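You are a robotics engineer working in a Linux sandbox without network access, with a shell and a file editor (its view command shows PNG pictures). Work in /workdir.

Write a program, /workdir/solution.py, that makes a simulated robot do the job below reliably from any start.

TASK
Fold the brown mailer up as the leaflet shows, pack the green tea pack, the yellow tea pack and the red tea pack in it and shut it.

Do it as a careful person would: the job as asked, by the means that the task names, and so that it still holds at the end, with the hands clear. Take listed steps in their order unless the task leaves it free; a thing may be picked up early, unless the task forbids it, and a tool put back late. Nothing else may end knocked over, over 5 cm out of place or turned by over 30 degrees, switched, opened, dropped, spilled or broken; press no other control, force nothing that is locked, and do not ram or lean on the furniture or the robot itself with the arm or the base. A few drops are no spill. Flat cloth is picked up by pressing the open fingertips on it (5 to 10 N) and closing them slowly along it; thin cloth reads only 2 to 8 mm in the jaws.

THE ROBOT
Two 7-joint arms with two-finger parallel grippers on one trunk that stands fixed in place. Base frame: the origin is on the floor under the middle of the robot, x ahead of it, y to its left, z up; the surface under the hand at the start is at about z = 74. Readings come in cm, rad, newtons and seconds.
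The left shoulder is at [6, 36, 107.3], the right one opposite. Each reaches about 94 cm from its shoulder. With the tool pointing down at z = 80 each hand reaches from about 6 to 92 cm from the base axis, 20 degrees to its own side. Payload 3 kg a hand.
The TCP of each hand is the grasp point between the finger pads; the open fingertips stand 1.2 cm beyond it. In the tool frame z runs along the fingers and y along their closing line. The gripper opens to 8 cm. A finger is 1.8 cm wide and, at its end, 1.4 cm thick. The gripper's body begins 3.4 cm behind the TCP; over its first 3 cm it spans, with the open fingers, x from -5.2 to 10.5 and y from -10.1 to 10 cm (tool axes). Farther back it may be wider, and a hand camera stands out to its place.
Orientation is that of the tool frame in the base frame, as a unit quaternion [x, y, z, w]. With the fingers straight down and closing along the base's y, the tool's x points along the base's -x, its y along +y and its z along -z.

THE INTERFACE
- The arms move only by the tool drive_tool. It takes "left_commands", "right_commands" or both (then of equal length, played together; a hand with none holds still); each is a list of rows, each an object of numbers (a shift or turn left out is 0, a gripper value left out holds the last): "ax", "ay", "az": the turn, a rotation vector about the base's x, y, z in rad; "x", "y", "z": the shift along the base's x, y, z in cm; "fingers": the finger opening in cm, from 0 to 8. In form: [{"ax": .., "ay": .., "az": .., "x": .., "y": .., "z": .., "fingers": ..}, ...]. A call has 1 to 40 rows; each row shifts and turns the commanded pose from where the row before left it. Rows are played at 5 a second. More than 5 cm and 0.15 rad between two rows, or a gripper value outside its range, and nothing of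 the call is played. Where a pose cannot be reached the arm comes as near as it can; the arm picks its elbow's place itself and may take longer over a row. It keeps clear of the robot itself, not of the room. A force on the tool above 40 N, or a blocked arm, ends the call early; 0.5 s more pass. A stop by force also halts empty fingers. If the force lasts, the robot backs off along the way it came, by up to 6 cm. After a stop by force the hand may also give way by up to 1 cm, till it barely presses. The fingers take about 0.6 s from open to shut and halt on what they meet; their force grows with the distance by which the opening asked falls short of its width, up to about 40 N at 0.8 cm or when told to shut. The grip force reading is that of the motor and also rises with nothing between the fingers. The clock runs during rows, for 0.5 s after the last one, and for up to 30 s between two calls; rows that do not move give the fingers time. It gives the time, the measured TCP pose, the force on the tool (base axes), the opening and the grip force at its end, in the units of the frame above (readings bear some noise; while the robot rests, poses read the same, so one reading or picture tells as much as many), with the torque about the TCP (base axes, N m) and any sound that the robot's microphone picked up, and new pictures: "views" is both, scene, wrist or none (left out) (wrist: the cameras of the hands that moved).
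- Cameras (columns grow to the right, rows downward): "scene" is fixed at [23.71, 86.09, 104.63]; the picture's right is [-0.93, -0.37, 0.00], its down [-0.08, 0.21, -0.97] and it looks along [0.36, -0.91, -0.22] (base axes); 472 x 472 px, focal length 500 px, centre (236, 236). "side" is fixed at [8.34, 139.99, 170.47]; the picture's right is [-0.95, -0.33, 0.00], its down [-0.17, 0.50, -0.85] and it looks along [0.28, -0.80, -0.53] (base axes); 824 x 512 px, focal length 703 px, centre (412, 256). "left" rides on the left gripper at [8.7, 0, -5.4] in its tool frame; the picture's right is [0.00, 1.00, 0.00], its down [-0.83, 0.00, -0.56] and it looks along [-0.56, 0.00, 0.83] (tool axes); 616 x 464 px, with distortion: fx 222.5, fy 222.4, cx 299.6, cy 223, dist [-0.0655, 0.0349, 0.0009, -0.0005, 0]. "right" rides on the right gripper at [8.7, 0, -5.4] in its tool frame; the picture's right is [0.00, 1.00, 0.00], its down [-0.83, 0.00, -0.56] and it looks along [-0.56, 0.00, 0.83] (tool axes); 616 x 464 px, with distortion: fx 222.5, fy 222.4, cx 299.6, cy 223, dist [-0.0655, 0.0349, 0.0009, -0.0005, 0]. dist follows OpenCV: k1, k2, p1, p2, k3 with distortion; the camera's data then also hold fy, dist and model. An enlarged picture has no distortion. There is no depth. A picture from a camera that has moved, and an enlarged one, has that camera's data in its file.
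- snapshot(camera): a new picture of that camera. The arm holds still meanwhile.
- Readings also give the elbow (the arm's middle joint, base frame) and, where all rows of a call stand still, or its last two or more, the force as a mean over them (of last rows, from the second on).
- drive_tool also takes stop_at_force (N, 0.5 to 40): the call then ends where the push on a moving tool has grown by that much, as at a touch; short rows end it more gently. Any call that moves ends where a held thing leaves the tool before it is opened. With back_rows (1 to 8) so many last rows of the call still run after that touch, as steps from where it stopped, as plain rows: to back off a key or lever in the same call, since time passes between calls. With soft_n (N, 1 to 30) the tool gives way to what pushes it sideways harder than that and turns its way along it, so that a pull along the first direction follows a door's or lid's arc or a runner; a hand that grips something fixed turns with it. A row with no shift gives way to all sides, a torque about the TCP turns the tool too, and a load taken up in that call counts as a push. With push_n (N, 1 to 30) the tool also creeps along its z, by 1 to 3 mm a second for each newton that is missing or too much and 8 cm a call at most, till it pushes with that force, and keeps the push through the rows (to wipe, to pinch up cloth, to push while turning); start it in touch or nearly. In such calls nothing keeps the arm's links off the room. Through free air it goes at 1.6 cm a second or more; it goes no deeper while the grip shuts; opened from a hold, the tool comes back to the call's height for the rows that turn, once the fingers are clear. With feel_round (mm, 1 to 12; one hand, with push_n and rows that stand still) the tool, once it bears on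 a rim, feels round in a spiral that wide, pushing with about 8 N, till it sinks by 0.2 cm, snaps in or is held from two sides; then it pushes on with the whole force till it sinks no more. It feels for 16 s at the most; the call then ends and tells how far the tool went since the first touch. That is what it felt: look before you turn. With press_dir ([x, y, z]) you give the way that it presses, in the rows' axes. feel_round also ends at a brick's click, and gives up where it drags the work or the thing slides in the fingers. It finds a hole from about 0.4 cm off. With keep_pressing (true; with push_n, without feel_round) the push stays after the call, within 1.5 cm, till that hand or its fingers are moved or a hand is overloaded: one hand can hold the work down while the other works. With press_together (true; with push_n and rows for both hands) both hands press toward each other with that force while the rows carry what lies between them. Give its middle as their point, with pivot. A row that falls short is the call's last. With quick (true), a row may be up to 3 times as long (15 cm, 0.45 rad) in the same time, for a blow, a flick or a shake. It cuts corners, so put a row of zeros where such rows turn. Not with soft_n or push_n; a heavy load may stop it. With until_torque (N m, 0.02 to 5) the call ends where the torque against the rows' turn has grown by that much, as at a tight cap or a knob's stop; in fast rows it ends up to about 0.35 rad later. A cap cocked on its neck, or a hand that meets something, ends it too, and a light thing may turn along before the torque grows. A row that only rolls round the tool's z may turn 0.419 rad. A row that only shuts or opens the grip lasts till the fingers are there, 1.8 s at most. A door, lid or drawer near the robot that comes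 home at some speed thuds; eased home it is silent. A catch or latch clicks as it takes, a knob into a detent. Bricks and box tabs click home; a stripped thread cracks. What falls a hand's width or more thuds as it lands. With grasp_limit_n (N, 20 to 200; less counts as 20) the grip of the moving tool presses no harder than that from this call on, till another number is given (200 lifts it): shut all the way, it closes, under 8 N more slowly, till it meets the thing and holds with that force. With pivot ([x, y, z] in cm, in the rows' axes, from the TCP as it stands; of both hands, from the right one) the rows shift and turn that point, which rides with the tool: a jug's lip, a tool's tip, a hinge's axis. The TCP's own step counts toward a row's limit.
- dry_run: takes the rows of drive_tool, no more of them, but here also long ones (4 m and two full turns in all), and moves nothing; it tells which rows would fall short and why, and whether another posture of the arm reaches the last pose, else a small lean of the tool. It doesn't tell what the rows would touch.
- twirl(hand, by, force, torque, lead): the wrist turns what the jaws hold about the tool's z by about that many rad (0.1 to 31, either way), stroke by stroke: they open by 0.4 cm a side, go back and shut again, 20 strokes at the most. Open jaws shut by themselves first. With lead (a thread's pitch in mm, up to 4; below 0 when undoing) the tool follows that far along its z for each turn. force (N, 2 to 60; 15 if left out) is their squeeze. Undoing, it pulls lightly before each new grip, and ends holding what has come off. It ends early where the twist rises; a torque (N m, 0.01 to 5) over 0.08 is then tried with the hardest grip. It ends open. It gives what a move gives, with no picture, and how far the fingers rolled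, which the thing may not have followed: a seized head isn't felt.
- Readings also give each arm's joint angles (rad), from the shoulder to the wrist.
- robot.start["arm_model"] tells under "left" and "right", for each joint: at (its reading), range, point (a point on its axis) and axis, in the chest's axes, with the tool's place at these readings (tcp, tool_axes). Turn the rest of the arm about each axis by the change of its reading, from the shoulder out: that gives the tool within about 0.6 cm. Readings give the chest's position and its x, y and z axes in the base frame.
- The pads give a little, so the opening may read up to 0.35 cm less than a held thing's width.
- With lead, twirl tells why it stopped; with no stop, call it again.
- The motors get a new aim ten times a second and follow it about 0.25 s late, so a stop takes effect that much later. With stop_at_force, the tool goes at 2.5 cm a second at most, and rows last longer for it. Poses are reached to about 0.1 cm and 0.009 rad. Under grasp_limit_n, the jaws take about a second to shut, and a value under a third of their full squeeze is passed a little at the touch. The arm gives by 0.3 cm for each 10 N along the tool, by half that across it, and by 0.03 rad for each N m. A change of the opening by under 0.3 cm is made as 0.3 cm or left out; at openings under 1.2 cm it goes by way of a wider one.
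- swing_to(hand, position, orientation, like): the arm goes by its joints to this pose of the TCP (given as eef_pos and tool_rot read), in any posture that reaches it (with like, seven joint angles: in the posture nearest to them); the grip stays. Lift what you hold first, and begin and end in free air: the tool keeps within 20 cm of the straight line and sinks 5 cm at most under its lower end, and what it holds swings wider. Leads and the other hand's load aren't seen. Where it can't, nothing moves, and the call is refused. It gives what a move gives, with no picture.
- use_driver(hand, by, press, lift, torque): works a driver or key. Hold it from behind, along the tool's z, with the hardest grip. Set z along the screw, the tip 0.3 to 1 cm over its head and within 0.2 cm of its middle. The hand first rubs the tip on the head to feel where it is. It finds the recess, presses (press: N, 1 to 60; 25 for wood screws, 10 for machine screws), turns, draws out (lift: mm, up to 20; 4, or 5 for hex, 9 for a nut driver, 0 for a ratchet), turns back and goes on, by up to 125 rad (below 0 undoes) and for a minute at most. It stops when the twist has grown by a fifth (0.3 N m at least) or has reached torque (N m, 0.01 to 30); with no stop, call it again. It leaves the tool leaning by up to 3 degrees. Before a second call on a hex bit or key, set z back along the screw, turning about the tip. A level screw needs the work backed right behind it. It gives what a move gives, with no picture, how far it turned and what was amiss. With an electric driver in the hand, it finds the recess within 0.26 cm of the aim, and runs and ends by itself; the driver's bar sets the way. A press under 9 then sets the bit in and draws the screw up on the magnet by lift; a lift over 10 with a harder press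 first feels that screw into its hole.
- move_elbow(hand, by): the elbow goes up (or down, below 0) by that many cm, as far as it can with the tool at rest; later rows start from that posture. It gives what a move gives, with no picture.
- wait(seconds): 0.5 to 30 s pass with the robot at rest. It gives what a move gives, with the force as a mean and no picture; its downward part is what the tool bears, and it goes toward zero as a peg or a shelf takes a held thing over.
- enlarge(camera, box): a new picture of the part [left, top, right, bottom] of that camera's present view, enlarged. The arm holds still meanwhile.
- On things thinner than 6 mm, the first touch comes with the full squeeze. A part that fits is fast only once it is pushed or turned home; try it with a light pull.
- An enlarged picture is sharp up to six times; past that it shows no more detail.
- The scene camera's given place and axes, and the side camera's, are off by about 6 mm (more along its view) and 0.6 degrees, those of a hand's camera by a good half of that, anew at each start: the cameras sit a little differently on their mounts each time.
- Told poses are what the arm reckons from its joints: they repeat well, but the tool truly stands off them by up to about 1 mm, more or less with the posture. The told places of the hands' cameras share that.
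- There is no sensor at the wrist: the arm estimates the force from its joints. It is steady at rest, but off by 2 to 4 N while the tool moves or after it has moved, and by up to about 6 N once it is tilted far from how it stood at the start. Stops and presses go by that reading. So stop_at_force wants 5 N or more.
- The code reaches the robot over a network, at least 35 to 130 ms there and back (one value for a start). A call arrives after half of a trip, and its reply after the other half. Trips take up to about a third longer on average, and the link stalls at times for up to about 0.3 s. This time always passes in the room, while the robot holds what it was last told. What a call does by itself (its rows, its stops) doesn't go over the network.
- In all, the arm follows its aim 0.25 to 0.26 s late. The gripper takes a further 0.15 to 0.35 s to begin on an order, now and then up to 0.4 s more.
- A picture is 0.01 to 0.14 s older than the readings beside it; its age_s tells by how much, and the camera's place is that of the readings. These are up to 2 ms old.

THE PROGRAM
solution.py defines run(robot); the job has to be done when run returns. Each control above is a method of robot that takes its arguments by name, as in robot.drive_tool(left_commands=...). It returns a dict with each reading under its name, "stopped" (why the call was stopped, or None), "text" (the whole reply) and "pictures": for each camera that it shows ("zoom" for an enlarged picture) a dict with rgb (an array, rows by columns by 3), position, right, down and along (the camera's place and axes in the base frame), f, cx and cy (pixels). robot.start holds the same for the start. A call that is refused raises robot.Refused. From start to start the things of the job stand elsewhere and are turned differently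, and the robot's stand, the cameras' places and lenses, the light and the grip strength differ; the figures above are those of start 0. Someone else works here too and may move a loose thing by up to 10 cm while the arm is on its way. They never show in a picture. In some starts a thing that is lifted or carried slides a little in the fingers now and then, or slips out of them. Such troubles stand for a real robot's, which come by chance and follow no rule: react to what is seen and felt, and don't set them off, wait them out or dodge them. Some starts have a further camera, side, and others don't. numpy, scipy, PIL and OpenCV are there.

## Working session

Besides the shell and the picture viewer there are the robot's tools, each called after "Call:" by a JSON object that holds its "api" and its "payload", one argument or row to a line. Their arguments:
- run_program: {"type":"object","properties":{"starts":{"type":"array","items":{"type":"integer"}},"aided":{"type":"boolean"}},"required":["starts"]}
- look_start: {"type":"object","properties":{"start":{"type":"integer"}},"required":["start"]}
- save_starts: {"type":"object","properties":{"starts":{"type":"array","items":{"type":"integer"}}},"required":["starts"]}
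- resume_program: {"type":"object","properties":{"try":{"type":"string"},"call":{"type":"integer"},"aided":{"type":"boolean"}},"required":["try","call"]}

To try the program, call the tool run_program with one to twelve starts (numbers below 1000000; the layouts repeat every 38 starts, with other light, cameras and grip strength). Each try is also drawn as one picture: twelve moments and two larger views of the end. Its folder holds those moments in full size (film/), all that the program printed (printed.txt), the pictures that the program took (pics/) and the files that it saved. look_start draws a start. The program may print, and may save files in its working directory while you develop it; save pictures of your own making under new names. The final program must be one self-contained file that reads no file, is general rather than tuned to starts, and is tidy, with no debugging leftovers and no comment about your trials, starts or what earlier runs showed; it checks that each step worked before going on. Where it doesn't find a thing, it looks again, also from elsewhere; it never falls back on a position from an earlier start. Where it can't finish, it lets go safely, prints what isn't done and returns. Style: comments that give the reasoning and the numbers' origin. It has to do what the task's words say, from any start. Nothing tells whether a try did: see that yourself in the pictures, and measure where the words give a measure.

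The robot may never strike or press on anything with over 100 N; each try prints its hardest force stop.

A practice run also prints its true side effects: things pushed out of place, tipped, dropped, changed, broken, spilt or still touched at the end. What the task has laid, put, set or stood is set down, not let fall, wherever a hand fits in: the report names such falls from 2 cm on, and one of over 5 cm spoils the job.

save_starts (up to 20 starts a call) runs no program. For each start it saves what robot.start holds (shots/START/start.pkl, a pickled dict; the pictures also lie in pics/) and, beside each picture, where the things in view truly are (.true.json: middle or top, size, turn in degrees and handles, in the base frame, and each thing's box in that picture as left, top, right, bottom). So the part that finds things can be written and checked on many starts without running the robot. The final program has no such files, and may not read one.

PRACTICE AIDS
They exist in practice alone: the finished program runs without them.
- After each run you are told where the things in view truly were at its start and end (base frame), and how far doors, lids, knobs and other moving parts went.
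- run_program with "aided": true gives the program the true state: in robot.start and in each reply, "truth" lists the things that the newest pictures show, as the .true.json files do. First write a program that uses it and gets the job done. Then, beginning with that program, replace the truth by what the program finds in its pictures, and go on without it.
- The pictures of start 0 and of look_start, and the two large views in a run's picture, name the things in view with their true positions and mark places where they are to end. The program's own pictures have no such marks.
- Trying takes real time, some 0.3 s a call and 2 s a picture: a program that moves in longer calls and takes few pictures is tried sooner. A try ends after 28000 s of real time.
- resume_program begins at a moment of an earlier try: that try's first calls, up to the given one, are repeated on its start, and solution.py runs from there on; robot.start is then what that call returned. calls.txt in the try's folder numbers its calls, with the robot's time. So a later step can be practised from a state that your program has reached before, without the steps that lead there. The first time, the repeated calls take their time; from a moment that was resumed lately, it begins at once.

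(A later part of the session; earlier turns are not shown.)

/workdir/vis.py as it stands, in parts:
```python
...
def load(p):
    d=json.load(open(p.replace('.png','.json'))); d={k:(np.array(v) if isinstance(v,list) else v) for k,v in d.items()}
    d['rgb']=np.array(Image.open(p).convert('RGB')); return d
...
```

```bash
cd /workdir && ls && wc -l *.py && cat core.py
```

```text
core.py
dev.py
e.py
fake.py
kin.py
lg.py
lib0.py
log.txt
m1.png
m2.png
mk
model.py
mont.py
pics
runs
scan.py
shots
solution.py
stages.py
start0
summ.py
t.py
vis.py
  117 core.py
   33 dev.py
    8 e.py
   53 fake.py
   51 kin.py
   10 lg.py
   80 lib0.py
    1 model.py
   15 mont.py
    9 scan.py
  231 solution.py
   72 stages.py
   10 summ.py
    8 t.py
   18 vis.py
  716 total
import numpy as np
from scipy.spatial.transform import Rotation as Rot
TABLE=74.0
HANDS=('left','right')
def A(*v): return np.array(v,float)
def unit(v): v=np.asarray(v,float); return v/np.linalg.norm(v)
def sind(a): return np.sin(np.radians(a))
def cosd(a): return np.cos(np.radians(a))
def turn(axis,deg): return Rot.from_rotvec(unit(axis)*np.radians(deg))
EX,EY,EZ=np.eye(3)
def tool(cam,lean=0,toward=None):
    """fingers down, camera toward cam, then the wrist leaned by so many degrees toward a level direction"""
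    x=unit(cam); R=Rot.from_matrix(np.c_[x,np.cross(-EZ,x),-EZ])
    return R if not lean else turn(np.cross(EZ,cam if toward is None else toward),lean)*R
def steps(a,b,d): return np.linspace(a,b,1+max(1,int(np.ceil(abs(b-a)/d))))
TIP=(0,0,1.2)
class Frame:
    def __init__(s,p,R): s.p=np.asarray(p,float); s.R=R
    @staticmethod
    def flat(x,y,yaw): return Frame((x,y,TABLE),turn(EZ,yaw))
    @property
    def yaw(s): v=s.R.apply(EX); return np.degrees(np.arctan2(v[1],v[0]))
    def __call__(s,q): return s.p+s.R.apply(q)
    def local(s,q): return s.R.inv().apply(np.asarray(q,float)-s.p)
    def at(s,point,R,off=TIP,g=None):
        R=s.R*R; return (s(point)-R.apply(off),R,g)
    def about(s,point,axis,deg):
        R=s.R*turn(axis,deg); return Frame(s(point)-R.apply(point),R)
class Trouble(Exception): pass
def rod(k,t):
    K=np.array([[0,-k[2],k[1]],[k[2],0,-k[0]],[-k[1],k[0],0]]); return np.eye(3)+np.sin(t)*K+(1-np.cos(t))*K@K
class Arm:
    def __init__(s,start,h):
        m=start['arm_model'][h]; c=np.array(start['chest position']); C=np.array(start['chest axes']).T
        s.q0=np.array(m['at']); s.lim=np.array(m['range']); s.pt=np.array(m['point'])@C.T+c; s.ax=np.array(m['axis'])@C.T
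        s.ax/=np.linalg.norm(s.ax,axis=1)[:,None]
        s.tcp=C@m['tcp']+c; s.R0=C@np.array(m['tool_axes']).T
    def fk(s,q):
        R=np.eye(3); t=np.zeros(3); P=[]; Z=[]
        for i in range(7):
            p=R@s.pt[i]+t; z=R@s.ax[i]; P.append(p); Z.append(z)
            Q=rod(z,q[i]-s.q0[i]); R=Q@R; t=Q@(t-p)+p
        return R@s.tcp+t,R@s.R0,np.array(P),np.array(Z)
    def ik(s,p,R,q,it=50,ns=0.15):
        R=R.as_matrix(); q=np.array(q,float); mid=s.lim.mean(1); half=(s.lim[:,1]-s.lim[:,0])/2
        for k in range(it):
            x,M,P,Z=s.fk(q)
            e=np.r_[(p-x)/30,Rot.from_matrix(R@M.T).as_rotvec()]
            J=np.r_[np.cross(Z,x-P).T/30,Z.T]
            Ji=J.T@np.linalg.inv(J@J.T+1e-4*np.eye(6))
            u=(q-mid)/half
            dq=Ji@e+(np.eye(7)-Ji@J)@(-ns*(u**5*2+0.15*u))*(k<it-3)
            q=np.clip(q+dq*min(1,0.35/max(1e-9,abs(dq).max())),*s.lim.T)
        x,M,P,Z=s.fk(q)
        err=max(np.linalg.norm(p-x),30*Rot.from_matrix(R@M.T).magnitude())
        return q,(np.minimum(q-s.lim[:,0],s.lim[:,1]-q).min() if err<0.3 else -err)
class Bot:
    def __init__(s,robot,start=None):
        s.robot=robot; s.r=robot.start; s.n=0
        s.arm={h:Arm(start or robot.start,h) for h in HANDS}
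        s.aim={h:s.pose(h) for h in HANDS}
    def pose(s,h): return np.array(s.r[h+'_eef_pos'],float),Rot.from_quat(s.r[h+'_tool_rot'])
    def force(s,h): return np.array(s.r[h+'_wrist_force'])
    def joints(s,h): return np.array(s.r[h+'_joint angles'])
    def call(s,name,**k):
        s.n+=1; r=getattr(s.robot,name)(**k)
        if 'left_eef_pos' in r: s.r=r
        return r
    def wait(s,t): s.call('wait',seconds=t)
    def rewind(s,h,p,R,start=None):
        """rotation vector from the present aim to R that keeps joint 7 in its range"""
        p0,R0=s.aim[h]; base=s.arm[h].pt[0]; side=1 if h=='left' else -1
        z0,z1=R0.apply(EZ),R.apply(EZ); ax=np.cross(z0,z1); n=np.linalg.norm(ax)
        swing=Rot.from_rotvec(ax/n*np.arctan2(n,z0@z1)) if n>1e-6 else Rot.identity()
        twist=((swing*R0).inv()*R).as_rotvec()[2]
        az=lambda q:np.arctan2(q[1]-base[1],q[0]-base[0])
        q7=s.joints(h)[6]-side*(twist+az(p)-az(p0 if start is None else start))
        k=np.round((q7-s.arm[h].lim[6].mean())/(2*np.pi))
        return swing,twist+side*2*np.pi*k
    def fly(s,h,p,R,g=None,start=None):
        """waypoints of a free move to (p,R) that turn the wrist the way its range allows"""
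        p0,R0=s.aim[h]; swing,twist=s.rewind(h,p,R,start); n=1+int(abs(twist)/0.8)
        return [(p0+(p-p0)*t,Rot.from_rotvec(swing.as_rotvec()*t)*R0*Rot.from_rotvec([0,0,twist*t]),g) for t in np.arange(1,n+1)/n]
    def go(s,ways,v=3.0,w=0.13,rest=1,**k):
        W={h:(x if isinstance(x,list) else [x]) for h,x in ways.items()}
        rows={h:[] for h in W}; cur={h:s.aim[h] for h in W}
        for i in range(max(len(x) for x in W.values())):
            n=1; seg={}
            for h in W:
                t=W[h][min(i,len(W[h])-1)]
                p=cur[h][0] if t[0] is None else np.asarray(t[0],float); R=cur[h][1] if t[1] is None else t[1]
                dp=p-cur[h][0]; dr=(R*cur[h][1].inv()).as_rotvec()
                n=max(n,int(np.ceil(np.linalg.norm(dp)/v-1e-6)),int(np.ceil(np.linalg.norm(dr)/w-1e-6)))
                seg[h]=(dp,dr,t[2] if len(t)>2 else None); cur[h]=(p,R)
            for h,(dp,dr,g) in seg.items():
                row=dict(zip(('x','y','z','ax','ay','az'),map(float,np.r_[dp,dr]/n)))
                if g is not None: row['fingers']=float(np.clip(g,0,8))
                rows[h]+=[dict(row) for _ in range(n)]
        for h in W: rows[h]+=[{'x':0.0}]*rest
        N=len(rows[h])
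        for i in range(0,N,40):
            r=s.call('drive_tool',**{h+'_commands':rows[h][i:i+40] for h in W},**k)
            if r['stopped']:
                for h in HANDS: s.aim[h]=s.pose(h)
                return s.failed(r['stopped'])
            short=[h for h in W if h+' hand out of reach' in r['text']]
            if short:
                s.failed([l for l in r['text'].split('\n') if 'out of reach' in l])
                if i+40>=N:
                    for h in short:
                        if np.linalg.norm(s.pose(h)[0]-cur[h][0])>0.5 or (s.pose(h)[1]*cur[h][1].inv()).magnitude()>0.03: cur[h]=s.pose(h)
        s.aim.update(cur)
        return True
    def failed(s,why): print('  !!',s.n,str(why)[:170]); return False
    def lift(s,hands,z,g=None):
        return s.go({h:(A(*s.aim[h][0][:2],max(TABLE+z,s.aim[h][0][2])),None,g) for h in hands})
    def grip(s,h,g,rest=4): return s.go({h:(None,None,g)},rest=rest)
```

```bash
cd /workdir && cat dev.py stages.py e.py && cat fake.py && cat lg.py
```

```text
import pickle,os
class Dev(Bot):
    def __init__(s,robot):
        s.T={}; Bot.__init__(s,robot,robot.start if 'arm_model' in robot.start else MODEL); s.upd(robot.start); s.fake=type(robot).__name__=='Fake'
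    def upd(s,r):
        tr=r.get('truth')
        if isinstance(tr,dict): tr=tr.get('things',tr)
        for t in tr or []: s.T[t['name']]=dict(t,n=s.n)
    def call(s,name,**k):
        r=Bot.call(s,name,**k); s.upd(r)
        with open('log.txt','a') as f: f.write('#### %d %s\n%s\n'%(s.n,name,r['text']))
        return r
    def ang(s,tag='',cam=('left','right'),F=True):
        if s.fake: s.robot.mark(tag); return
        n0=s.n+1
        for c in ([cam] if isinstance(cam,str) else cam): s.call('snapshot',camera=c)
        o=[''.join(w[0] for w in n.split()[2:]).upper()+'=%.0f'%t['now'] for n,t in sorted(s.T.items()) if 'now' in t and t['n']>=n0 and abs(t['now'])>0.6]
        m=s.T['brown mailer']
        print('[%d]'%s.n,tag,' '.join(o),'|',*m['centre'],m['yaw'],m['tilt'],*(('L',s.force('left').round().astype(int),'R',s.force('right').round().astype(int)) if F else ()))
    def now(s,name): return s.T['brown mailer '+name]['now'] if not s.fake else 59
    def zoom(s,half=24,cam='side',at=None):
        if s.fake: return
        c=s.call('snapshot',camera=cam)['pictures'][cam] if not hasattr(s,'cam_'+cam) else getattr(s,'cam_'+cam); setattr(s,'cam_'+cam,c)
        d=(A(*s.T['brown mailer']['centre'])+[0,0,6] if at is None else at)-c['position']; z=d@c['along']; u=c['cx']+c['f']*(d@c['right'])/z; v=c['cy']+c['f']*(d@c['down'])/z; r=c['f']*half/z
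        H,W=c['rgb'].shape[:2]; s.call('enlarge',camera=cam,box=[int(max(0,u-r)),int(max(0,v-r*.75)),int(min(W,u+r)),int(min(H,v+r*.75))])
    def box(s,guess=None):
        if s.fake: return guess or s.robot.box
        s.call('snapshot',camera='side'); m=s.T['brown mailer']; yaw=m['yaw']
        P={n:A(*t['pivot']) for n,t in s.T.items() if 'pivot' in t and t['n']==s.n}
        for k in('outer wall',):
            if 'brown mailer left '+k in P and 'brown mailer right '+k in P:
                d=P['brown mailer right '+k]-P['brown mailer left '+k]; yaw+=np.clip((np.degrees(np.arctan2(d[1],d[0]))-yaw+180)%360-180,-.5,.5)
        return Frame.flat(m['centre'][0],m['centre'][1],yaw)
HY=5.91; HX=9.83; EAR=9.48; T2=0.15
def hand(s): return 'right' if s>0 else 'left'
def home(h): return A(48,34 if h=='left' else -34,98)
def wall_point(sy,th,X,r,out=0.0):
    """point r up the front (sy=-1) or back wall, out cm outside its mid-plane"""
    return A(X,sy*(HY+r*cosd(th)+out*sind(th)),T2+r*sind(th)-out*cosd(th))
def edge_of(R,d,r):
    """tool point of the fingertip edge that lies r from the closing centre toward d"""
    return (0,r*np.sign(R.apply(EY)@d),1.2)
def goto(b,ways,z=14,via=None):
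    """up, over and down to the waypoints; a wrist that must turn far does so at its home"""
    b.lift(list(ways),z); W={}
    for h,(p,R,g) in ways.items():
        top=A(p[0],p[1],max(p[2],TABLE+z)); W[h]=[]
        if abs(b.rewind(h,top,R)[1])>0.5 if via is None else via:
            keep=b.aim[h]; b.aim[h]=(home(h),keep[1]); W[h]=[(home(h),keep[1])]+b.fly(h,home(h),R,g,keep[0])+[(top,R,g)]; b.aim[h]=keep
        else: W[h]=b.fly(h,top,R,g)
    n=max(map(len,W.values())); b.go({h:w[:1]*(n-len(w))+w for h,w in W.items()},v=4.8,w=0.148)
    return b.go(ways)
def park(b,hands,z=20):
    b.lift(hands,z); b.go({h:(home(h),None) for h in hands},v=4.8)
    b.go({h:b.fly(h,home(h),tool(-EX),8) for h in hands},w=0.148)
def hold_pose(F,X,Y,cam,z): return F.at((X,Y,z),tool(cam),TIP,8)
def press(b,h,F,X,Y,cam): b.go({h:hold_pose(F,X,Y,cam,0.02)},v=0.4,rest=2)
class Flap:
    """a finger's back at the free edge of a flap that lies flat"""
    def __init__(s,F,hinge,out,L,cam):
        s.F=F; s.hinge=A(*hinge,0); s.out=A(*out,0); s.L=L; s.cam=cam; s.dz=0
    def at(s,r,z,lean=-2,g=0):
        return s.F.at(s.hinge+s.out*r+EZ*(z+s.dz),tool(s.cam,lean,s.out),edge_of(tool(s.cam),-s.out,1.35+g/2),g)
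    def arc(s,a,r,lean,g=0): return s.at(r*cosd(a)+T2*sind(a),T2+r*sind(a)-T2*cosd(a),lean,g)
    def ready(s): return s.at(s.L+0.7,1.0)
def edge_lift(b,h,f,up,gain=0.08):
    b.go({h:f.at(f.L+0.7,-0.1)},v=0.3,rest=2)
    f.dz+=b.pose(h)[0][2]-f.at(0,0)[0][2]-0.03
    b.go({h:f.at(f.L+0.7,0.1)}); b.go({h:f.at(f.L+0.6,0)})
    b.go({h:f.at(f.L-0.25,0)},v=0.12); b.ang('edge',h)
    b.go({h:[f.at(np.sqrt(f.L**2-z*z)-0.25-gain*min(z,3),z) for z in steps(0,up,0.4)[1:]]}); b.ang('lifted',h)
def first_ear(b,F,s,hp,cam):
    hh=HANDS[hp=='left']; f=Flap(F,(s*EAR,-8.3),(s,0),5.47,cam*EY)
    goto(b,{hh:hold_pose(F,-6.5*s,-2.3,-s*EX,1.5),hp:f.ready()}); press(b,hh,F,-6.5*s,-2.3,-s*EX)
    edge_lift(b,hp,f,2.5)
    b.go({hp:[f.arc(a,np.interp(a,[32,90],[5.0,4.3]),np.interp(a,[32,90],[-2,10])) for a in steps(32,140,6)]}); b.wait(4); b.ang('ear over',hp)
    b.go({hp:[f.arc(a,4.3,10) for a in steps(140,70,10)]+[f.at(4,8,10)]}); b.lift([hh],8); b.ang('ear rest',hp)
def drag(b,h,F,G,pose,centre=(0,5,0)):
    """slide the pinched blank from frame F to G; pose(frame) gives the hand's waypoint"""
    dy=(G.yaw-F.yaw+180)%360-180; c0,c1=F(centre),G(centre); way=[]
    for t in steps(0,1,1/max(abs(dy)/5,np.linalg.norm(c1-c0)/1.5,1)):
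        R=turn(EZ,F.yaw+dy*t); way.append(pose(Frame(c0+(c1-c0)*t-R.apply(centre),R)))
    b.go({h:way},rest=2)
def ear_grip(F,s,cam,lean,th=0,up=0,g=None):
    """jaws on the standing front ear, leaning to the front, with the front wall at angle th"""
    return F.about((0,-HY,T2),-EX,th).at((s*EAR,-8.6,3.7+up),tool(cam*EY,lean,-EY),(0,0,0.3),g)
def take_ear(b,F,s,cam,lean=0):
    h=hand(s); goto(b,{h:ear_grip(F,s,cam,lean,up=4,g=7)}); b.go({h:ear_grip(F,s,cam,lean)},v=1.5); b.grip(h,0)
def front_wall(b,F,G,s,cam):
    h,hh=hand(s),hand(-s); lean=35 if cam<0 else 52
    b.grip(h,3); b.go({h:ear_grip(F,s,cam,lean)}); b.grip(h,0)
    goto(b,{hh:hold_pose(F,-7*s,5,-s*EX,1.5)}); press(b,hh,F,-7*s,5,-s*EX); b.ang('held')
    b.go({h:[ear_grip(F,s,cam,lean,a) for a in steps(0,90,5)]}); b.wait(5); b.ang('front up')
    b.go({h:[ear_grip(F,s,cam,lean,a) for a in steps(90,53,5)]}); b.lift([hh],14); b.go({hh:(home(hh),None)},v=4.8)
    drag(b,h,F,G,lambda f:ear_grip(f,s,cam,lean,53)); b.grip(h,3); b.lift([h],12); b.ang('front rest')
def back_wall(b,F,s):
    h,hh=hand(s),hand(-s); f=Flap(F,(0,HY),(0,1),22.39,s*EX)
    goto(b,{hh:hold_pose(F,-19.3*s,0,-s*EX,1.5),h:f.ready()}); press(b,hh,F,-19.3*s,0,-s*EX)
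    edge_lift(b,h,f,7.5,0.06); b.wait(4)
    b.go({h:[f.at(f.L+0.8,7.5),f.at(f.L+0.8,1.5,25)]}); b.ang('dropped',h)
    a0=4
    for a1 in(30,60,90,135):
        b.go({h:[f.arc(a,np.interp(a,[4,30,90],[21.3,20.8,20]),np.interp(a,[4,20,90,135],[25,40,40,25])) for a in steps(a0,a1,3)]},v=1.5); b.ang('back %d'%a1); a0=a1
    b.wait(5); b.zoom()
    b.go({h:[f.arc(a,20,30) for a in steps(135,70,5)]+[f.at(14,26,20)]}); b.ang('back rest')
def run(robot):
    b=Dev(robot); F=b.box(); s=1
    first_ear(b,F,s,'right',-1); park(b,['left']); F=b.box(F)
    take_ear(b,F,s,-1); b.ang('ear taken')
    G=Frame.flat(60,0,-115); K=Frame.flat(60,6,-152)
    drag(b,'right',F,G,lambda f:ear_grip(f,s,-1,0)); b.ang('dragged')
    front_wall(b,G,K,s,-1); K=b.box(K)
    back_wall(b,K,s)
"""kinematic stand-in: reports joint margins and hand clearances between marks"""
import numpy as np,pickle,sys
from core import *
def hand_boxes(g):
    B=[(A(0,0,-6.9),A(3.1,10.1,3.5),None),(A(-4.05,0,-6.1),A(1.15,1.7,1.9),None),(A(0,0,-19),A(4.2,4.2,8.6),None),
       (A(8.7+.56*1.15,0,-5.4-.83*1.15),A(2.1,2.1,1.15),turn(EY,-34).as_matrix()),(A(6,0,-9),A(3,.6,.6),None)]
    for s in(1,-1):
        B+=[(A(0,s*(g/2+.68),.3),A(.9,.68,.9),None),(A(0,s*(g/2+1.2),-1.3),A(.95,.8,.7),None),(A(0,s*(g/2+1.4),-2.7),A(1.05,1.1,.7),None)]
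    return B
def pts(B):
    o=[]
    for c,h,M in B:
        G=np.stack(np.meshgrid(*[np.linspace(-x,x,2+int(x*1.5)) for x in h]),-1).reshape(-1,3); G=G[(abs(G)>h-1e-6).sum(1)>=2]
        o.append(c+(G if M is None else G@M.T))
    return np.vstack(o)
def sdf(B,P):
    d=[]
    for c,h,M in B:
        q=abs((P-c) if M is None else (P-c)@M)-h; d.append(np.linalg.norm(np.maximum(q,0),axis=1)+np.minimum(q.max(1),0))
    return np.min(d,0)
class Fake:
    def __init__(s,box,n=26):
        s.box=box; s.start=pickle.load(open('/workdir/shots/%d/start.pkl'%n,'rb')); s.arm={h:Arm(s.start,h) for h in HANDS}
        s.p={h:(A(*s.start[h+'_eef_pos']),Rot.from_quat(s.start[h+'_tool_rot'])) for h in HANDS}; s.g={h:8 for h in HANDS}; s.q={h:s.arm[h].q0 for h in HANDS}; s.reset(); s.t=0
    def reset(s): s.m={'left':(9,0),'right':(9,0),'hh':99,'ww':99,'z':99}
    def mark(s,tag):
        m=s.m; print('%-14s'%tag,'L %.2f j%d R %.2f j%d'%(*m['left'],*m['right']),'hand-hand %.1f wrists %.0f body-z %.1f t=%.0f'%(m['hh'],m['ww'],m['z'],s.t)); s.reset()
    def reply(s):
        r={'stopped':None,'text':''}
        for h in HANDS: r.update({h+'_eef_pos':s.p[h][0],h+'_tool_rot':s.p[h][1].as_quat(),h+'_wrist_force':np.zeros(3),h+'_joint angles':s.q[h],h+'_opening':s.g[h]})
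        return r
    def wait(s,seconds): s.t+=seconds; return s.reply()
    def drive_tool(s,**k):
        R={h:k[h+'_commands'] for h in HANDS if h+'_commands' in k}
        for i in range(len(next(iter(R.values())))):
            s.t+=.2
            for h in R:
                r=R[h][i]; d=A(*[r.get(a,0) for a in('x','y','z','ax','ay','az')]); s.g[h]=r.get('fingers',s.g[h])
                if not d.any(): continue
                s.p[h]=(s.p[h][0]+d[:3],Rot.from_rotvec(d[3:])*s.p[h][1])
                s.q[h],m=s.arm[h].ik(*s.p[h],s.q[h],8); L=s.arm[h].lim
                s.m[h]=min(s.m[h],(m,1+int(np.minimum(s.q[h]-L[:,0],L[:,1]-s.q[h]).argmin())))
                s.m['z']=min(s.m['z'],(s.p[h][1].apply(pts(hand_boxes(0)[:5]))+s.p[h][0])[:,2].min()-TABLE)
            (a,Ra),(b,Rb)=s.p['left'],s.p['right']
            if np.linalg.norm(a-b)<40:
                Ba,Bb=hand_boxes(s.g['left']),hand_boxes(s.g['right'])
                s.m['hh']=min(s.m['hh'],sdf(Bb,Rb.inv().apply(Ra.apply(pts(Ba))+a-b)).min(),sdf(Ba,Ra.inv().apply(Rb.apply(pts(Bb))+b-a)).min())
                W=[s.arm[h].fk(s.q[h])[2] for h in HANDS]; S=[np.vstack([np.linspace(P[3],P[4],8),np.linspace(P[4],P[6],3),np.linspace(P[6],s.p[h][0],4)[:3]]) for P,h in zip(W,HANDS)]
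                s.m['ww']=min(s.m['ww'],np.linalg.norm(S[0][:,None]-S[1],axis=2).min())
        s.t+=.5
        return s.reply()
if __name__=='__main__':
    G={}; exec(open('solution.py').read(),G); G['run'](Fake(Frame.flat(*map(float,sys.argv[1:4]))))
import re,sys,glob
run=sorted(glob.glob('runs/*'))[-1] if len(sys.argv)<4 else glob.glob('runs/%s*'%sys.argv[3])[0]
t=open(run+'/log.txt').read().split('#### ')[1:]
a,b=int(sys.argv[1]),int(sys.argv[2])
for x in t:
    n=int(x.split()[0])
    if a<=n<=b and 'eef_pos' in x:
        g=lambda k:re.search(k+r': (.*)',x).group(1).replace(' ','')
        ex=[l[:200] for l in x.split('\n')[1:] if l and not l.startswith(('t:','left','right','chest','stops so'))]
        print(x.split('\n')[0],*[h[0].upper()+' '+' '.join(g(h+k) for k in('_eef_pos','_wrist_force','_opening','_joint angles')) for h in('left','right')],ex)
```

View /workdir/start0/pics/000_side.png

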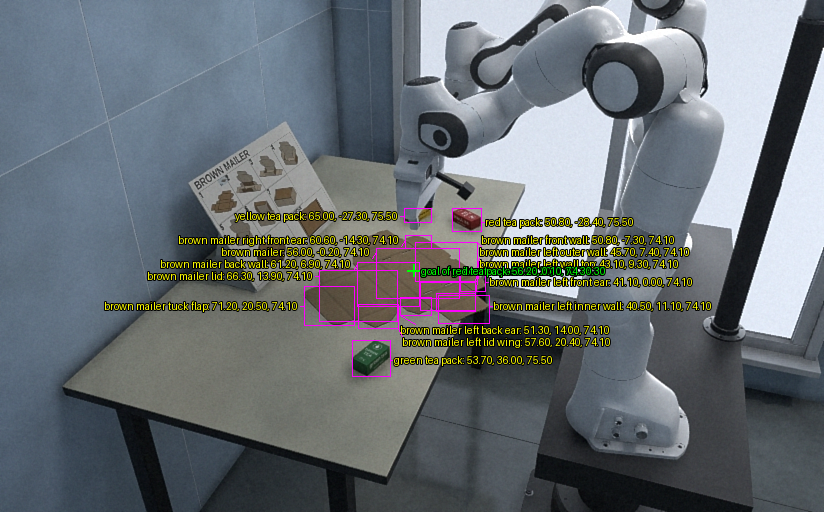

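```bash
cd /workdir && python3 -c "
import json
t=json.load(open('shots/0/pics/000_side.true.json')) if __import__('os').path.exists('shots/0/pics/000_side.true.json') else None
print(json.dumps(t)[:3500])
"; ls shots/0 shots/0/pics; cat vis.py mont.py scan.py t.py; ls runs/031_start26 runs/031_start26/pics | head -50
```

```text
{"time_s": 0.0, "things": [{"name": "brown mailer", "centre": [56.0, -0.2, 74.1], "size": [19.6, 11.8, 0.3], "yaw": -36.0, "tilt": 0, "foot_top_z": [74.0, 74.3], "box": [376, 248, 459, 298]}, {"name": "green tea pack", "centre": [53.7, 36.0, 75.5], "size": [4.0, 7.6, 3.0], "yaw": 163.0, "tilt": 0, "foot_top_z": [74.0, 77.0], "box": [352, 340, 390, 376]}, {"name": "brown mailer inside", "top": [56.2, 0.1, 74.3], "size": [15.2, 9.1], "yaw": -36.0}, {"name": "yellow tea pack", "centre": [65.0, -27.3, 75.5], "size": [4.0, 7.6, 3.0], "yaw": -21.0, "tilt": 0, "foot_top_z": [74.0, 77.0], "box": [404, 208, 431, 222]}, {"name": "red tea pack", "centre": [50.8, -28.4, 75.5], "size": [4.0, 7.6, 3.0], "yaw": 60.0, "tilt": 0, "foot_top_z": [74.0, 77.0], "box": [452, 208, 481, 231]}, {"name": "brown mailer left back ear", "centre": [51.3, 14.0, 74.1], "handles": [[49.4, 14.9, 74.1]], "moves": "turns", "axis": [0.59, 0.81, 0.0], "pivot": [53.6, 12.6, 74.1], "now": 0.0, "shut_open": [90.0, 0.0], "box": [400, 297, 431, 315]}, {"name": "brown mailer left lid wing", "centre": [57.6, 20.4, 74.1], "handles": [[56.8, 22.5, 74.1]], "moves": "turns", "axis": [0.59, 0.81, 0.0], "pivot": [59.2, 18.9, 74.1], "now": 0.0, "shut_open": [90.0, 0.0], "box": [358, 304, 398, 328]}, {"name": "brown mailer left wall top", "centre": [43.1, 9.3, 74.1], "moves": "turns", "axis": [0.59, 0.81, 0.0], "pivot": [43.4, 9.1, 74.1], "now": 0.0, "shut_open": [90.0, 0.0], "box": [436, 293, 475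, 311]}, {"name": "brown mailer left outer wall", "centre": [45.7, 7.4, 74.1], "moves": "turns", "axis": [0.59, 0.81, 0.0], "pivot": [48.0, 5.6, 74.1], "now": -0.0, "shut_open": [90.0, 0.0], "box": [420, 282, 475, 310]}, {"name": "brown mailer left inner wall", "centre": [40.5, 11.1, 74.1], "handles": [[38.8, 12.4, 74.1]], "moves": "turns", "axis": [0.59, 0.81, 0.0], "pivot": [42.8, 9.5, 74.1], "now": 0.0, "shut_open": [90.0, 0.0], "box": [438, 295, 489, 323]}, {"name": "brown mailer back wall", "centre": [61.2, 6.9, 74.1], "moves": "turns", "axis": [0.81, -0.59, 0.0], "pivot": [59.5, 4.6, 74.1], "now": -0.0, "shut_open": [90.0, 0.0], "box": [357, 262, 419, 306]}, {"name": "brown mailer right front ear", "centre": [60.6, -14.3, 74.1], "handles": [[62.5, -15.3, 74.1]], "moves": "turns", "axis": [-0.59, -0.81, 0.0], "pivot": [58.4, -13.0, 74.1], "now": -0.0, "shut_open": [90.0, 0.0], "box": [405, 235, 431, 248]}, {"name": "brown mailer lid", "centre": [66.3, 13.9, 74.1], "moves": "turns", "axis": [0.81, -0.59, 0.0], "pivot": [62.9, 9.2, 74.1], "now": -0.0, "shut_open": [90.0, 0.0], "box": [319, 270, 397, 321]}, {"name": "brown mailer left front ear", "centre": [41.1, 0.0, 74.1], "handles": [[39.6, 1.5, 74.1]], "moves": "turns", "axis": [0.59, 0.81, 0.0], "pivot": [43.1, -1.7, 74.1], "now": -0.0, "shut_open": [90.0, 0.0], "box": [460, 274, 485, 291]}, {"name": "brown mailer tuck flap", "centre": [71.2, 20.5, 74.1], "handles": [[72.2, 22.0, 74.1]], "moves": "turns", "axis": [0.81, -0.59, 0.0], "pivot": [69.7, 18.5, 74.1], "now": -0.0, "shut_open": [90.0, 0.0], "box": [304, 286, 354, 325]}, {"name": "brown mailer front wall", "centre": [50.8, -7.3, 74.1], "moves": "turns", "axis": [-0.81, 0.59, 0.0], "pivot": [52.5, -4.9, 74.1], "now": 0.0, "shut_open": [90.0, 0.0], "box": [415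, 242, 477, 281]}]}
shots/0:
pics
start.pkl

shots/0/pics:
000_left.json
000_left.png
000_left.true.json
000_right.json
000_right.png
000_right.true.json
000_scene.json
000_scene.png
000_scene.true.json
000_side.json
000_side.png
000_side.true.json
import numpy as np, json, cv2
from PIL import Image
def load(p):
    d=json.load(open(p.replace('.png','.json'))); d={k:(np.array(v) if isinstance(v,list) else v) for k,v in d.items()}
    d['rgb']=np.array(Image.open(p).convert('RGB')); return d
def project(c,P):
    P=np.asarray(P,float)-c['position']
    z=P@c['along']; x=P@c['right']/z; y=P@c['down']/z
    if 'dist' in c and c['dist'] is not None:
        k1,k2,p1,p2,k3=c['dist']; r2=x*x+y*y; g=1+k1*r2+k2*r2*r2+k3*r2**3
        x,y=x*g+2*p1*x*y+p2*(r2+2*x*x), y*g+p1*(r2+2*y*y)+2*p2*x*y
    return np.stack([c['f']*x+c['cx'],c.get('fy',c['f'])*y+c['cy']],-1),z
def ortho(c,org,yaw,xr,yr,res,z):
    xs=np.arange(xr[0],xr[1],1/res); ys=np.arange(yr[1],yr[0],-1/res)
    X,Y=np.meshgrid(xs,ys); cs,sn=np.cos(yaw),np.sin(yaw)
    P=np.stack([org[0]+cs*X-sn*Y,org[1]+sn*X+cs*Y,0*X+z],-1)
    uv,d=project(c,P)
    return cv2.remap(c['rgb'],(uv[...,0]-.5).astype('f4'),(uv[...,1]-.5).astype('f4'),cv2.INTER_CUBIC)
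import sys
from PIL import Image, ImageDraw
def mont(paths,out,cols=3,rot=False,scale=1.0,label=True):
    ims=[Image.open(p).convert('RGB') if isinstance(p,str) else Image.fromarray(p) for p in paths]
    if rot: ims=[i.rotate(180) for i in ims]
    if scale!=1: ims=[i.resize((int(i.width*scale),int(i.height*scale)),Image.LANCZOS) for i in ims]
    w=max(i.width for i in ims);h=max(i.height for i in ims)
    W=Image.new('RGB',(w*cols,h*((len(ims)+cols-1)//cols)))
    d=ImageDraw.Draw(W)
    for k,im in enumerate(ims):
        W.paste(im,(w*(k%cols),h*(k//cols)))
        if label and isinstance(paths[k],str): d.text((w*(k%cols)+3,h*(k//cols)+3),paths[k].split('/')[-1],fill=(255,255,0))
    W.save(out)
if __name__=='__main__':
    mont(sys.argv[4:],sys.argv[1],int(sys.argv[2]),scale=float(sys.argv[3]))
import sys,io,contextlib
from fake import *
def trial(fn,box):
    G={}; exec(open('solution.py').read(),G); r=Fake(G['Frame'].flat(*box)); out=[]
    def mark(tag): out.append((tag,dict(r.m))); r.reset()
    r.mark=mark
    with contextlib.redirect_stdout(io.StringIO()): fn(G,G['Dev'](r),r.box)
    w=lambda k:min(out,key=lambda o:o[1][k])
    return ' '.join('%s %s@%s'%(k,np.round(w(k)[1][k],2 if k in HANDS else 1),w(k)[0]) for k in('left','right','hh','ww','z'))
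from scan import *
from multiprocessing import Pool
def g(a):
    box,cam=a
    def f(G,b,F):
        G['park'](b,HANDS); b.robot.reset(); G['take_ear'](b,F,1,cam); G['front_wall'](b,F,1,cam)
    return a,trial(f,box)
for r in Pool(2).map(g,[((x,y,yaw),cam) for cam in(-1,1) for yaw in(-105,-120,-135) for x in(46,60) for y in(4,)]): print(*r)
runs/031_start26:
calls.txt
film
film.png
log.txt
pics
printed.txt
solution.py

runs/031_start26/pics:
000_left.json
000_left.png
000_right.json
000_right.png
000_scene.json
000_scene.png
000_side.json
000_side.png
001_side.json
001_side.png
012_right.json
012_right.png
015_right.json
015_right.png
019_right.json
019_right.png
022_right.json
022_right.png
028_side.json
028_side.png
035_left.json
035_left.png
036_right.json
036_right.png
038_left.json
038_left.png
039_right.json
039_right.png
049_left.json
049_left.png
050_right.json
050_right.png
055_left.json
055_left.png
056_right.json
056_right.png
064_left.json
064_left.png
065_right.json
065_right.png
```

```bash
cd /workdir && ls runs | head -40; ls runs/001*/pics | head -40; ls pics | head
```

```text
003_start0
004_start0
005_start0
006_start3
007_start3
008_start3
009_start3
010_start3
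011_start3
012_start3
013_start3
014_start26
015_start26
016_start26
017_start26
018_start26
019_start26
020_start26
021_start26
022_start26
023_start26
024_start26
025_start26
026_start26
027_start26
028_start26
029_start26
030_start2
030_start3
031_start26ls: cannot access 'runs/001*/pics': No such file or directory
```

```bash
cd /workdir && ls -la runs/003_start0/pics runs/004_start0/pics runs/005_start0/pics | grep png | awk '{print $5,$9}' | head -60
```

```text
322668 000_left.png
293146 000_right.png
352661 000_scene.png
643120 000_side.png
633686 001_zoom.png
276905 003_right.png
288422 005_zoom.png
287741 006_right.png
298041 007_right.png
282374 008_zoom.png
322668 000_left.png
293146 000_right.png
352661 000_scene.png
643120 000_side.png
279300 004_right.png
279896 005_zoom.png
294863 006_zoom.png
241874 007_zoom.png
244169 008_zoom.png
274816 009_zoom.png
287200 010_zoom.png
292849 011_right.png
261795 013_zoom.png
253392 014_zoom.png
285848 015_zoom.png
272230 016_zoom.png
268133 017_zoom.png
322668 000_left.png
293146 000_right.png
352661 000_scene.png
643120 000_side.png
308068 002_right.png
306167 003_right.png
274943 005_zoom.png
279104 008_zoom.png
253373 009_zoom.png
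275979 014_zoom.png
252262 015_zoom.png
247344 018_zoom.png
```

```bash
cd /workdir && python3 mont.py m1.png 3 0.6 runs/003_start0/pics/001_zoom.png runs/003_start0/pics/005_zoom.png runs/003_start0/pics/008_zoom.png
```

```text
(no output)
```

View /workdir/m1.png

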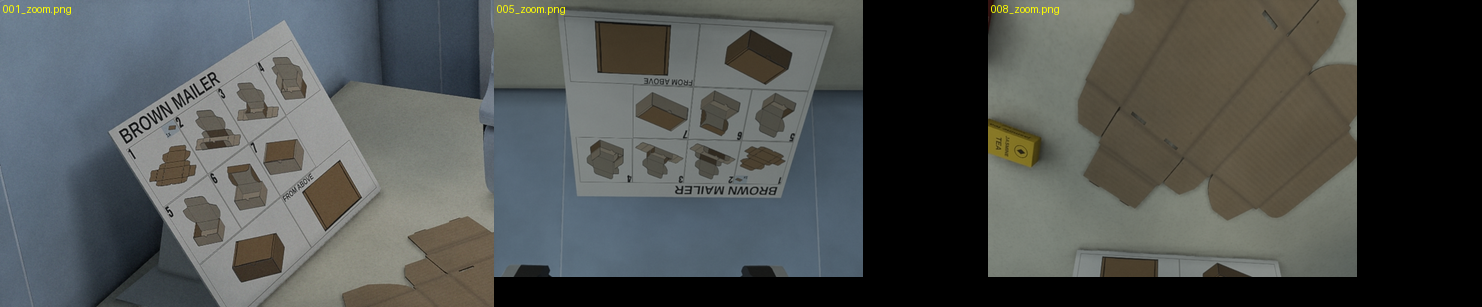

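```bash
cd /workdir && for r in runs/00[6-9]* runs/01*; do echo "== $r"; grep -E 'FW=(1[0-9][0-9]|[6-9][0-9])' $r/printed.txt | cut -c1-170 | head -8; done; echo; cat runs/031_start26/printed.txt | cut -c1-200
```

```text
== runs/006_start3
== runs/007_start3
== runs/008_start3
== runs/009_start3
== runs/010_start3
== runs/011_start3
== runs/012_start3
== runs/013_start3
== runs/014_start26
== runs/015_start26
== runs/016_start26
== runs/017_start26
[20] 90 FW=82 | [59.5, -10.1, 74.1] -89.0 0 FL [4.6 2.7 4.4] FR [-7.1  0.4  0.5]
[24] 105 FW=98 | [59.5, -10.1, 74.1] -89.0 0 FL [3.9 2.9 4.6] FR [-7.2  0.3  1.8]
== runs/018_start26
== runs/019_start26
[7] 105 FW=101 | [59.6, -10.1, 74.2] -89.0 0 FL [-0.2  3.2 12.9] FR [-7.2  0.3  2.4]
[9] 30s FW=101 | [59.7, -10.1, 74.1] -89.0 0 FL [ 1.5  2.4 12.6] FR [-6.3  0.   2.2]
[13] 125 FW=121 | [59.7, -10.1, 74.1] -89.0 0 FL [ 1.8  2.4 12.4] FR [-7.5 -0.6  4.2]
[15] back FW=65 | [59.7, -10.1, 74.1] -89.0 0 FL [ 1.5  2.6 12.7] FR [-1.5  0.   1.5]
[17] 140 FW=136 LFE=-3 RFE=-3 | [59.7, -10.1, 74.1] -89.0 0 FL [ 2.2  2.2 12.3] FR [-8.1  0.5  6.2]
[19] back FW=73 LFE=-1 RFE=-1 | [59.7, -10.1, 74.1] -89.0 0 FL [ 1.7  2.3 12.6] FR [-2.2  0.8  2. ]
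[21] 155 FW=138 LFE=-6 RFE=-6 | [60.0, -10.2, 74.1] -88.0 0 FL [ 2.1  2.3 -1.7] FR [-2.8  0.4  5. ]
[23] released FW=138 LFE=-5 RFE=-5 | [60.0, -10.2, 74.1] -88.0 0 FL [1.9 3.8 0.1] FR [-3.3 -1.5  5.1]

[10] edge  | 59.1 -9.8 74.1 -91.0 0 L [1 4 6] R [-2 -5  0]
[12] lifted RFE=26 | 59.1 -9.7 74.1 -92.0 0 L [2 4 6] R [-1 -6  0]
[15] ear over RFE=136 | 59.2 -9.6 74.1 -92.0 0 L [2 4 6] R [-1 -1  2]
[18] ear rest RFE=78 | 59.2 -9.6 74.2 -92.0 0 L [ 2  4 -1] R [0 0 1]
[29] ear taken RFE=90 | 59.1 -9.5 74.2 -92.0 0 L [3 3 0] R [-1  0  2]
[32] dragged RFE=90 | 60.0 0.1 74.2 -115.0 0 L [3 3 0] R [-1  0  1]
[41] held RFE=90 | 59.9 0.1 74.2 -115.0 0 L [-2  4  4] R [-2  0  1]
  !! 42 ['right hand out of reach, approached as far as the arm can: row 7 (row 7: the arm would meet the other arm; short by 0.4 cm and 0.087 rad)']
[45] front up FW=23 RFE=90 | 59.9 0.1 74.2 -115.0 0 L [0 3 4] R [-4  1  0]
  !! 46 ['right hand out of reach, approached as far as the arm can: row 1 (row 1: the arm would meet the other arm; short by 0.6 cm and 0.122 rad)']
[53] front rest FW=24 RFE=78 | 60.0 6.1 74.2 -152.0 0 L [4 2 0] R [ 1  1 -1]
[63] edge FW=24 | 60.0 6.3 74.1 -152.0 0 L [2 3 3] R [ 1 -4  1]
[65] lifted BW=10 FW=24 LBE=1 LOW=2 L=10 TF=3 | 59.9 6.6 74.4 -152.0 2 L [1 4 6] R [ 0 -4 -1]
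[68] dropped FW=24 LBE=1 TF=1 | 59.9 6.5 74.2 -152.0 0 L [1 3 6] R [0 0 0]
[71] back 30 FW=24 LBE=1 TF=1 | 59.9 6.5 74.2 -152.0 0 L [2 2 5] R [ 1  1 -1]
[74] back 60 FW=24 LBE=1 TF=1 | 59.9 6.5 74.2 -152.0 0 L [2 3 6] R [ 2  0 -1]
[77] back 90 FW=24 LBE=1 | 59.9 6.5 74.2 -152.0 0 L [1 3 6] R [ 3 -1  0]
  !! 78 ['right hand out of reach, approached as far as the arm can: row 3 (row 3: the arm would meet the other arm; short by 0.4 cm and 0.0 rad)']
[80] back 135 FW=24 LBE=1 RFE=78 | 59.9 6.5 74.2 -152.0 0 L [1 3 6] R [2 0 0]
  !! 84 ['right hand out of reach, approached as far as the arm can: row 1 (row 1: the arm would meet the other arm; short by 2.7 cm and 0.035 rad)']
[86] back rest FW=24 LBE=1 RFE=78 | 59.9 6.5 74.2 -152.0 0 L [2 3 6] R [2 0 0]
```

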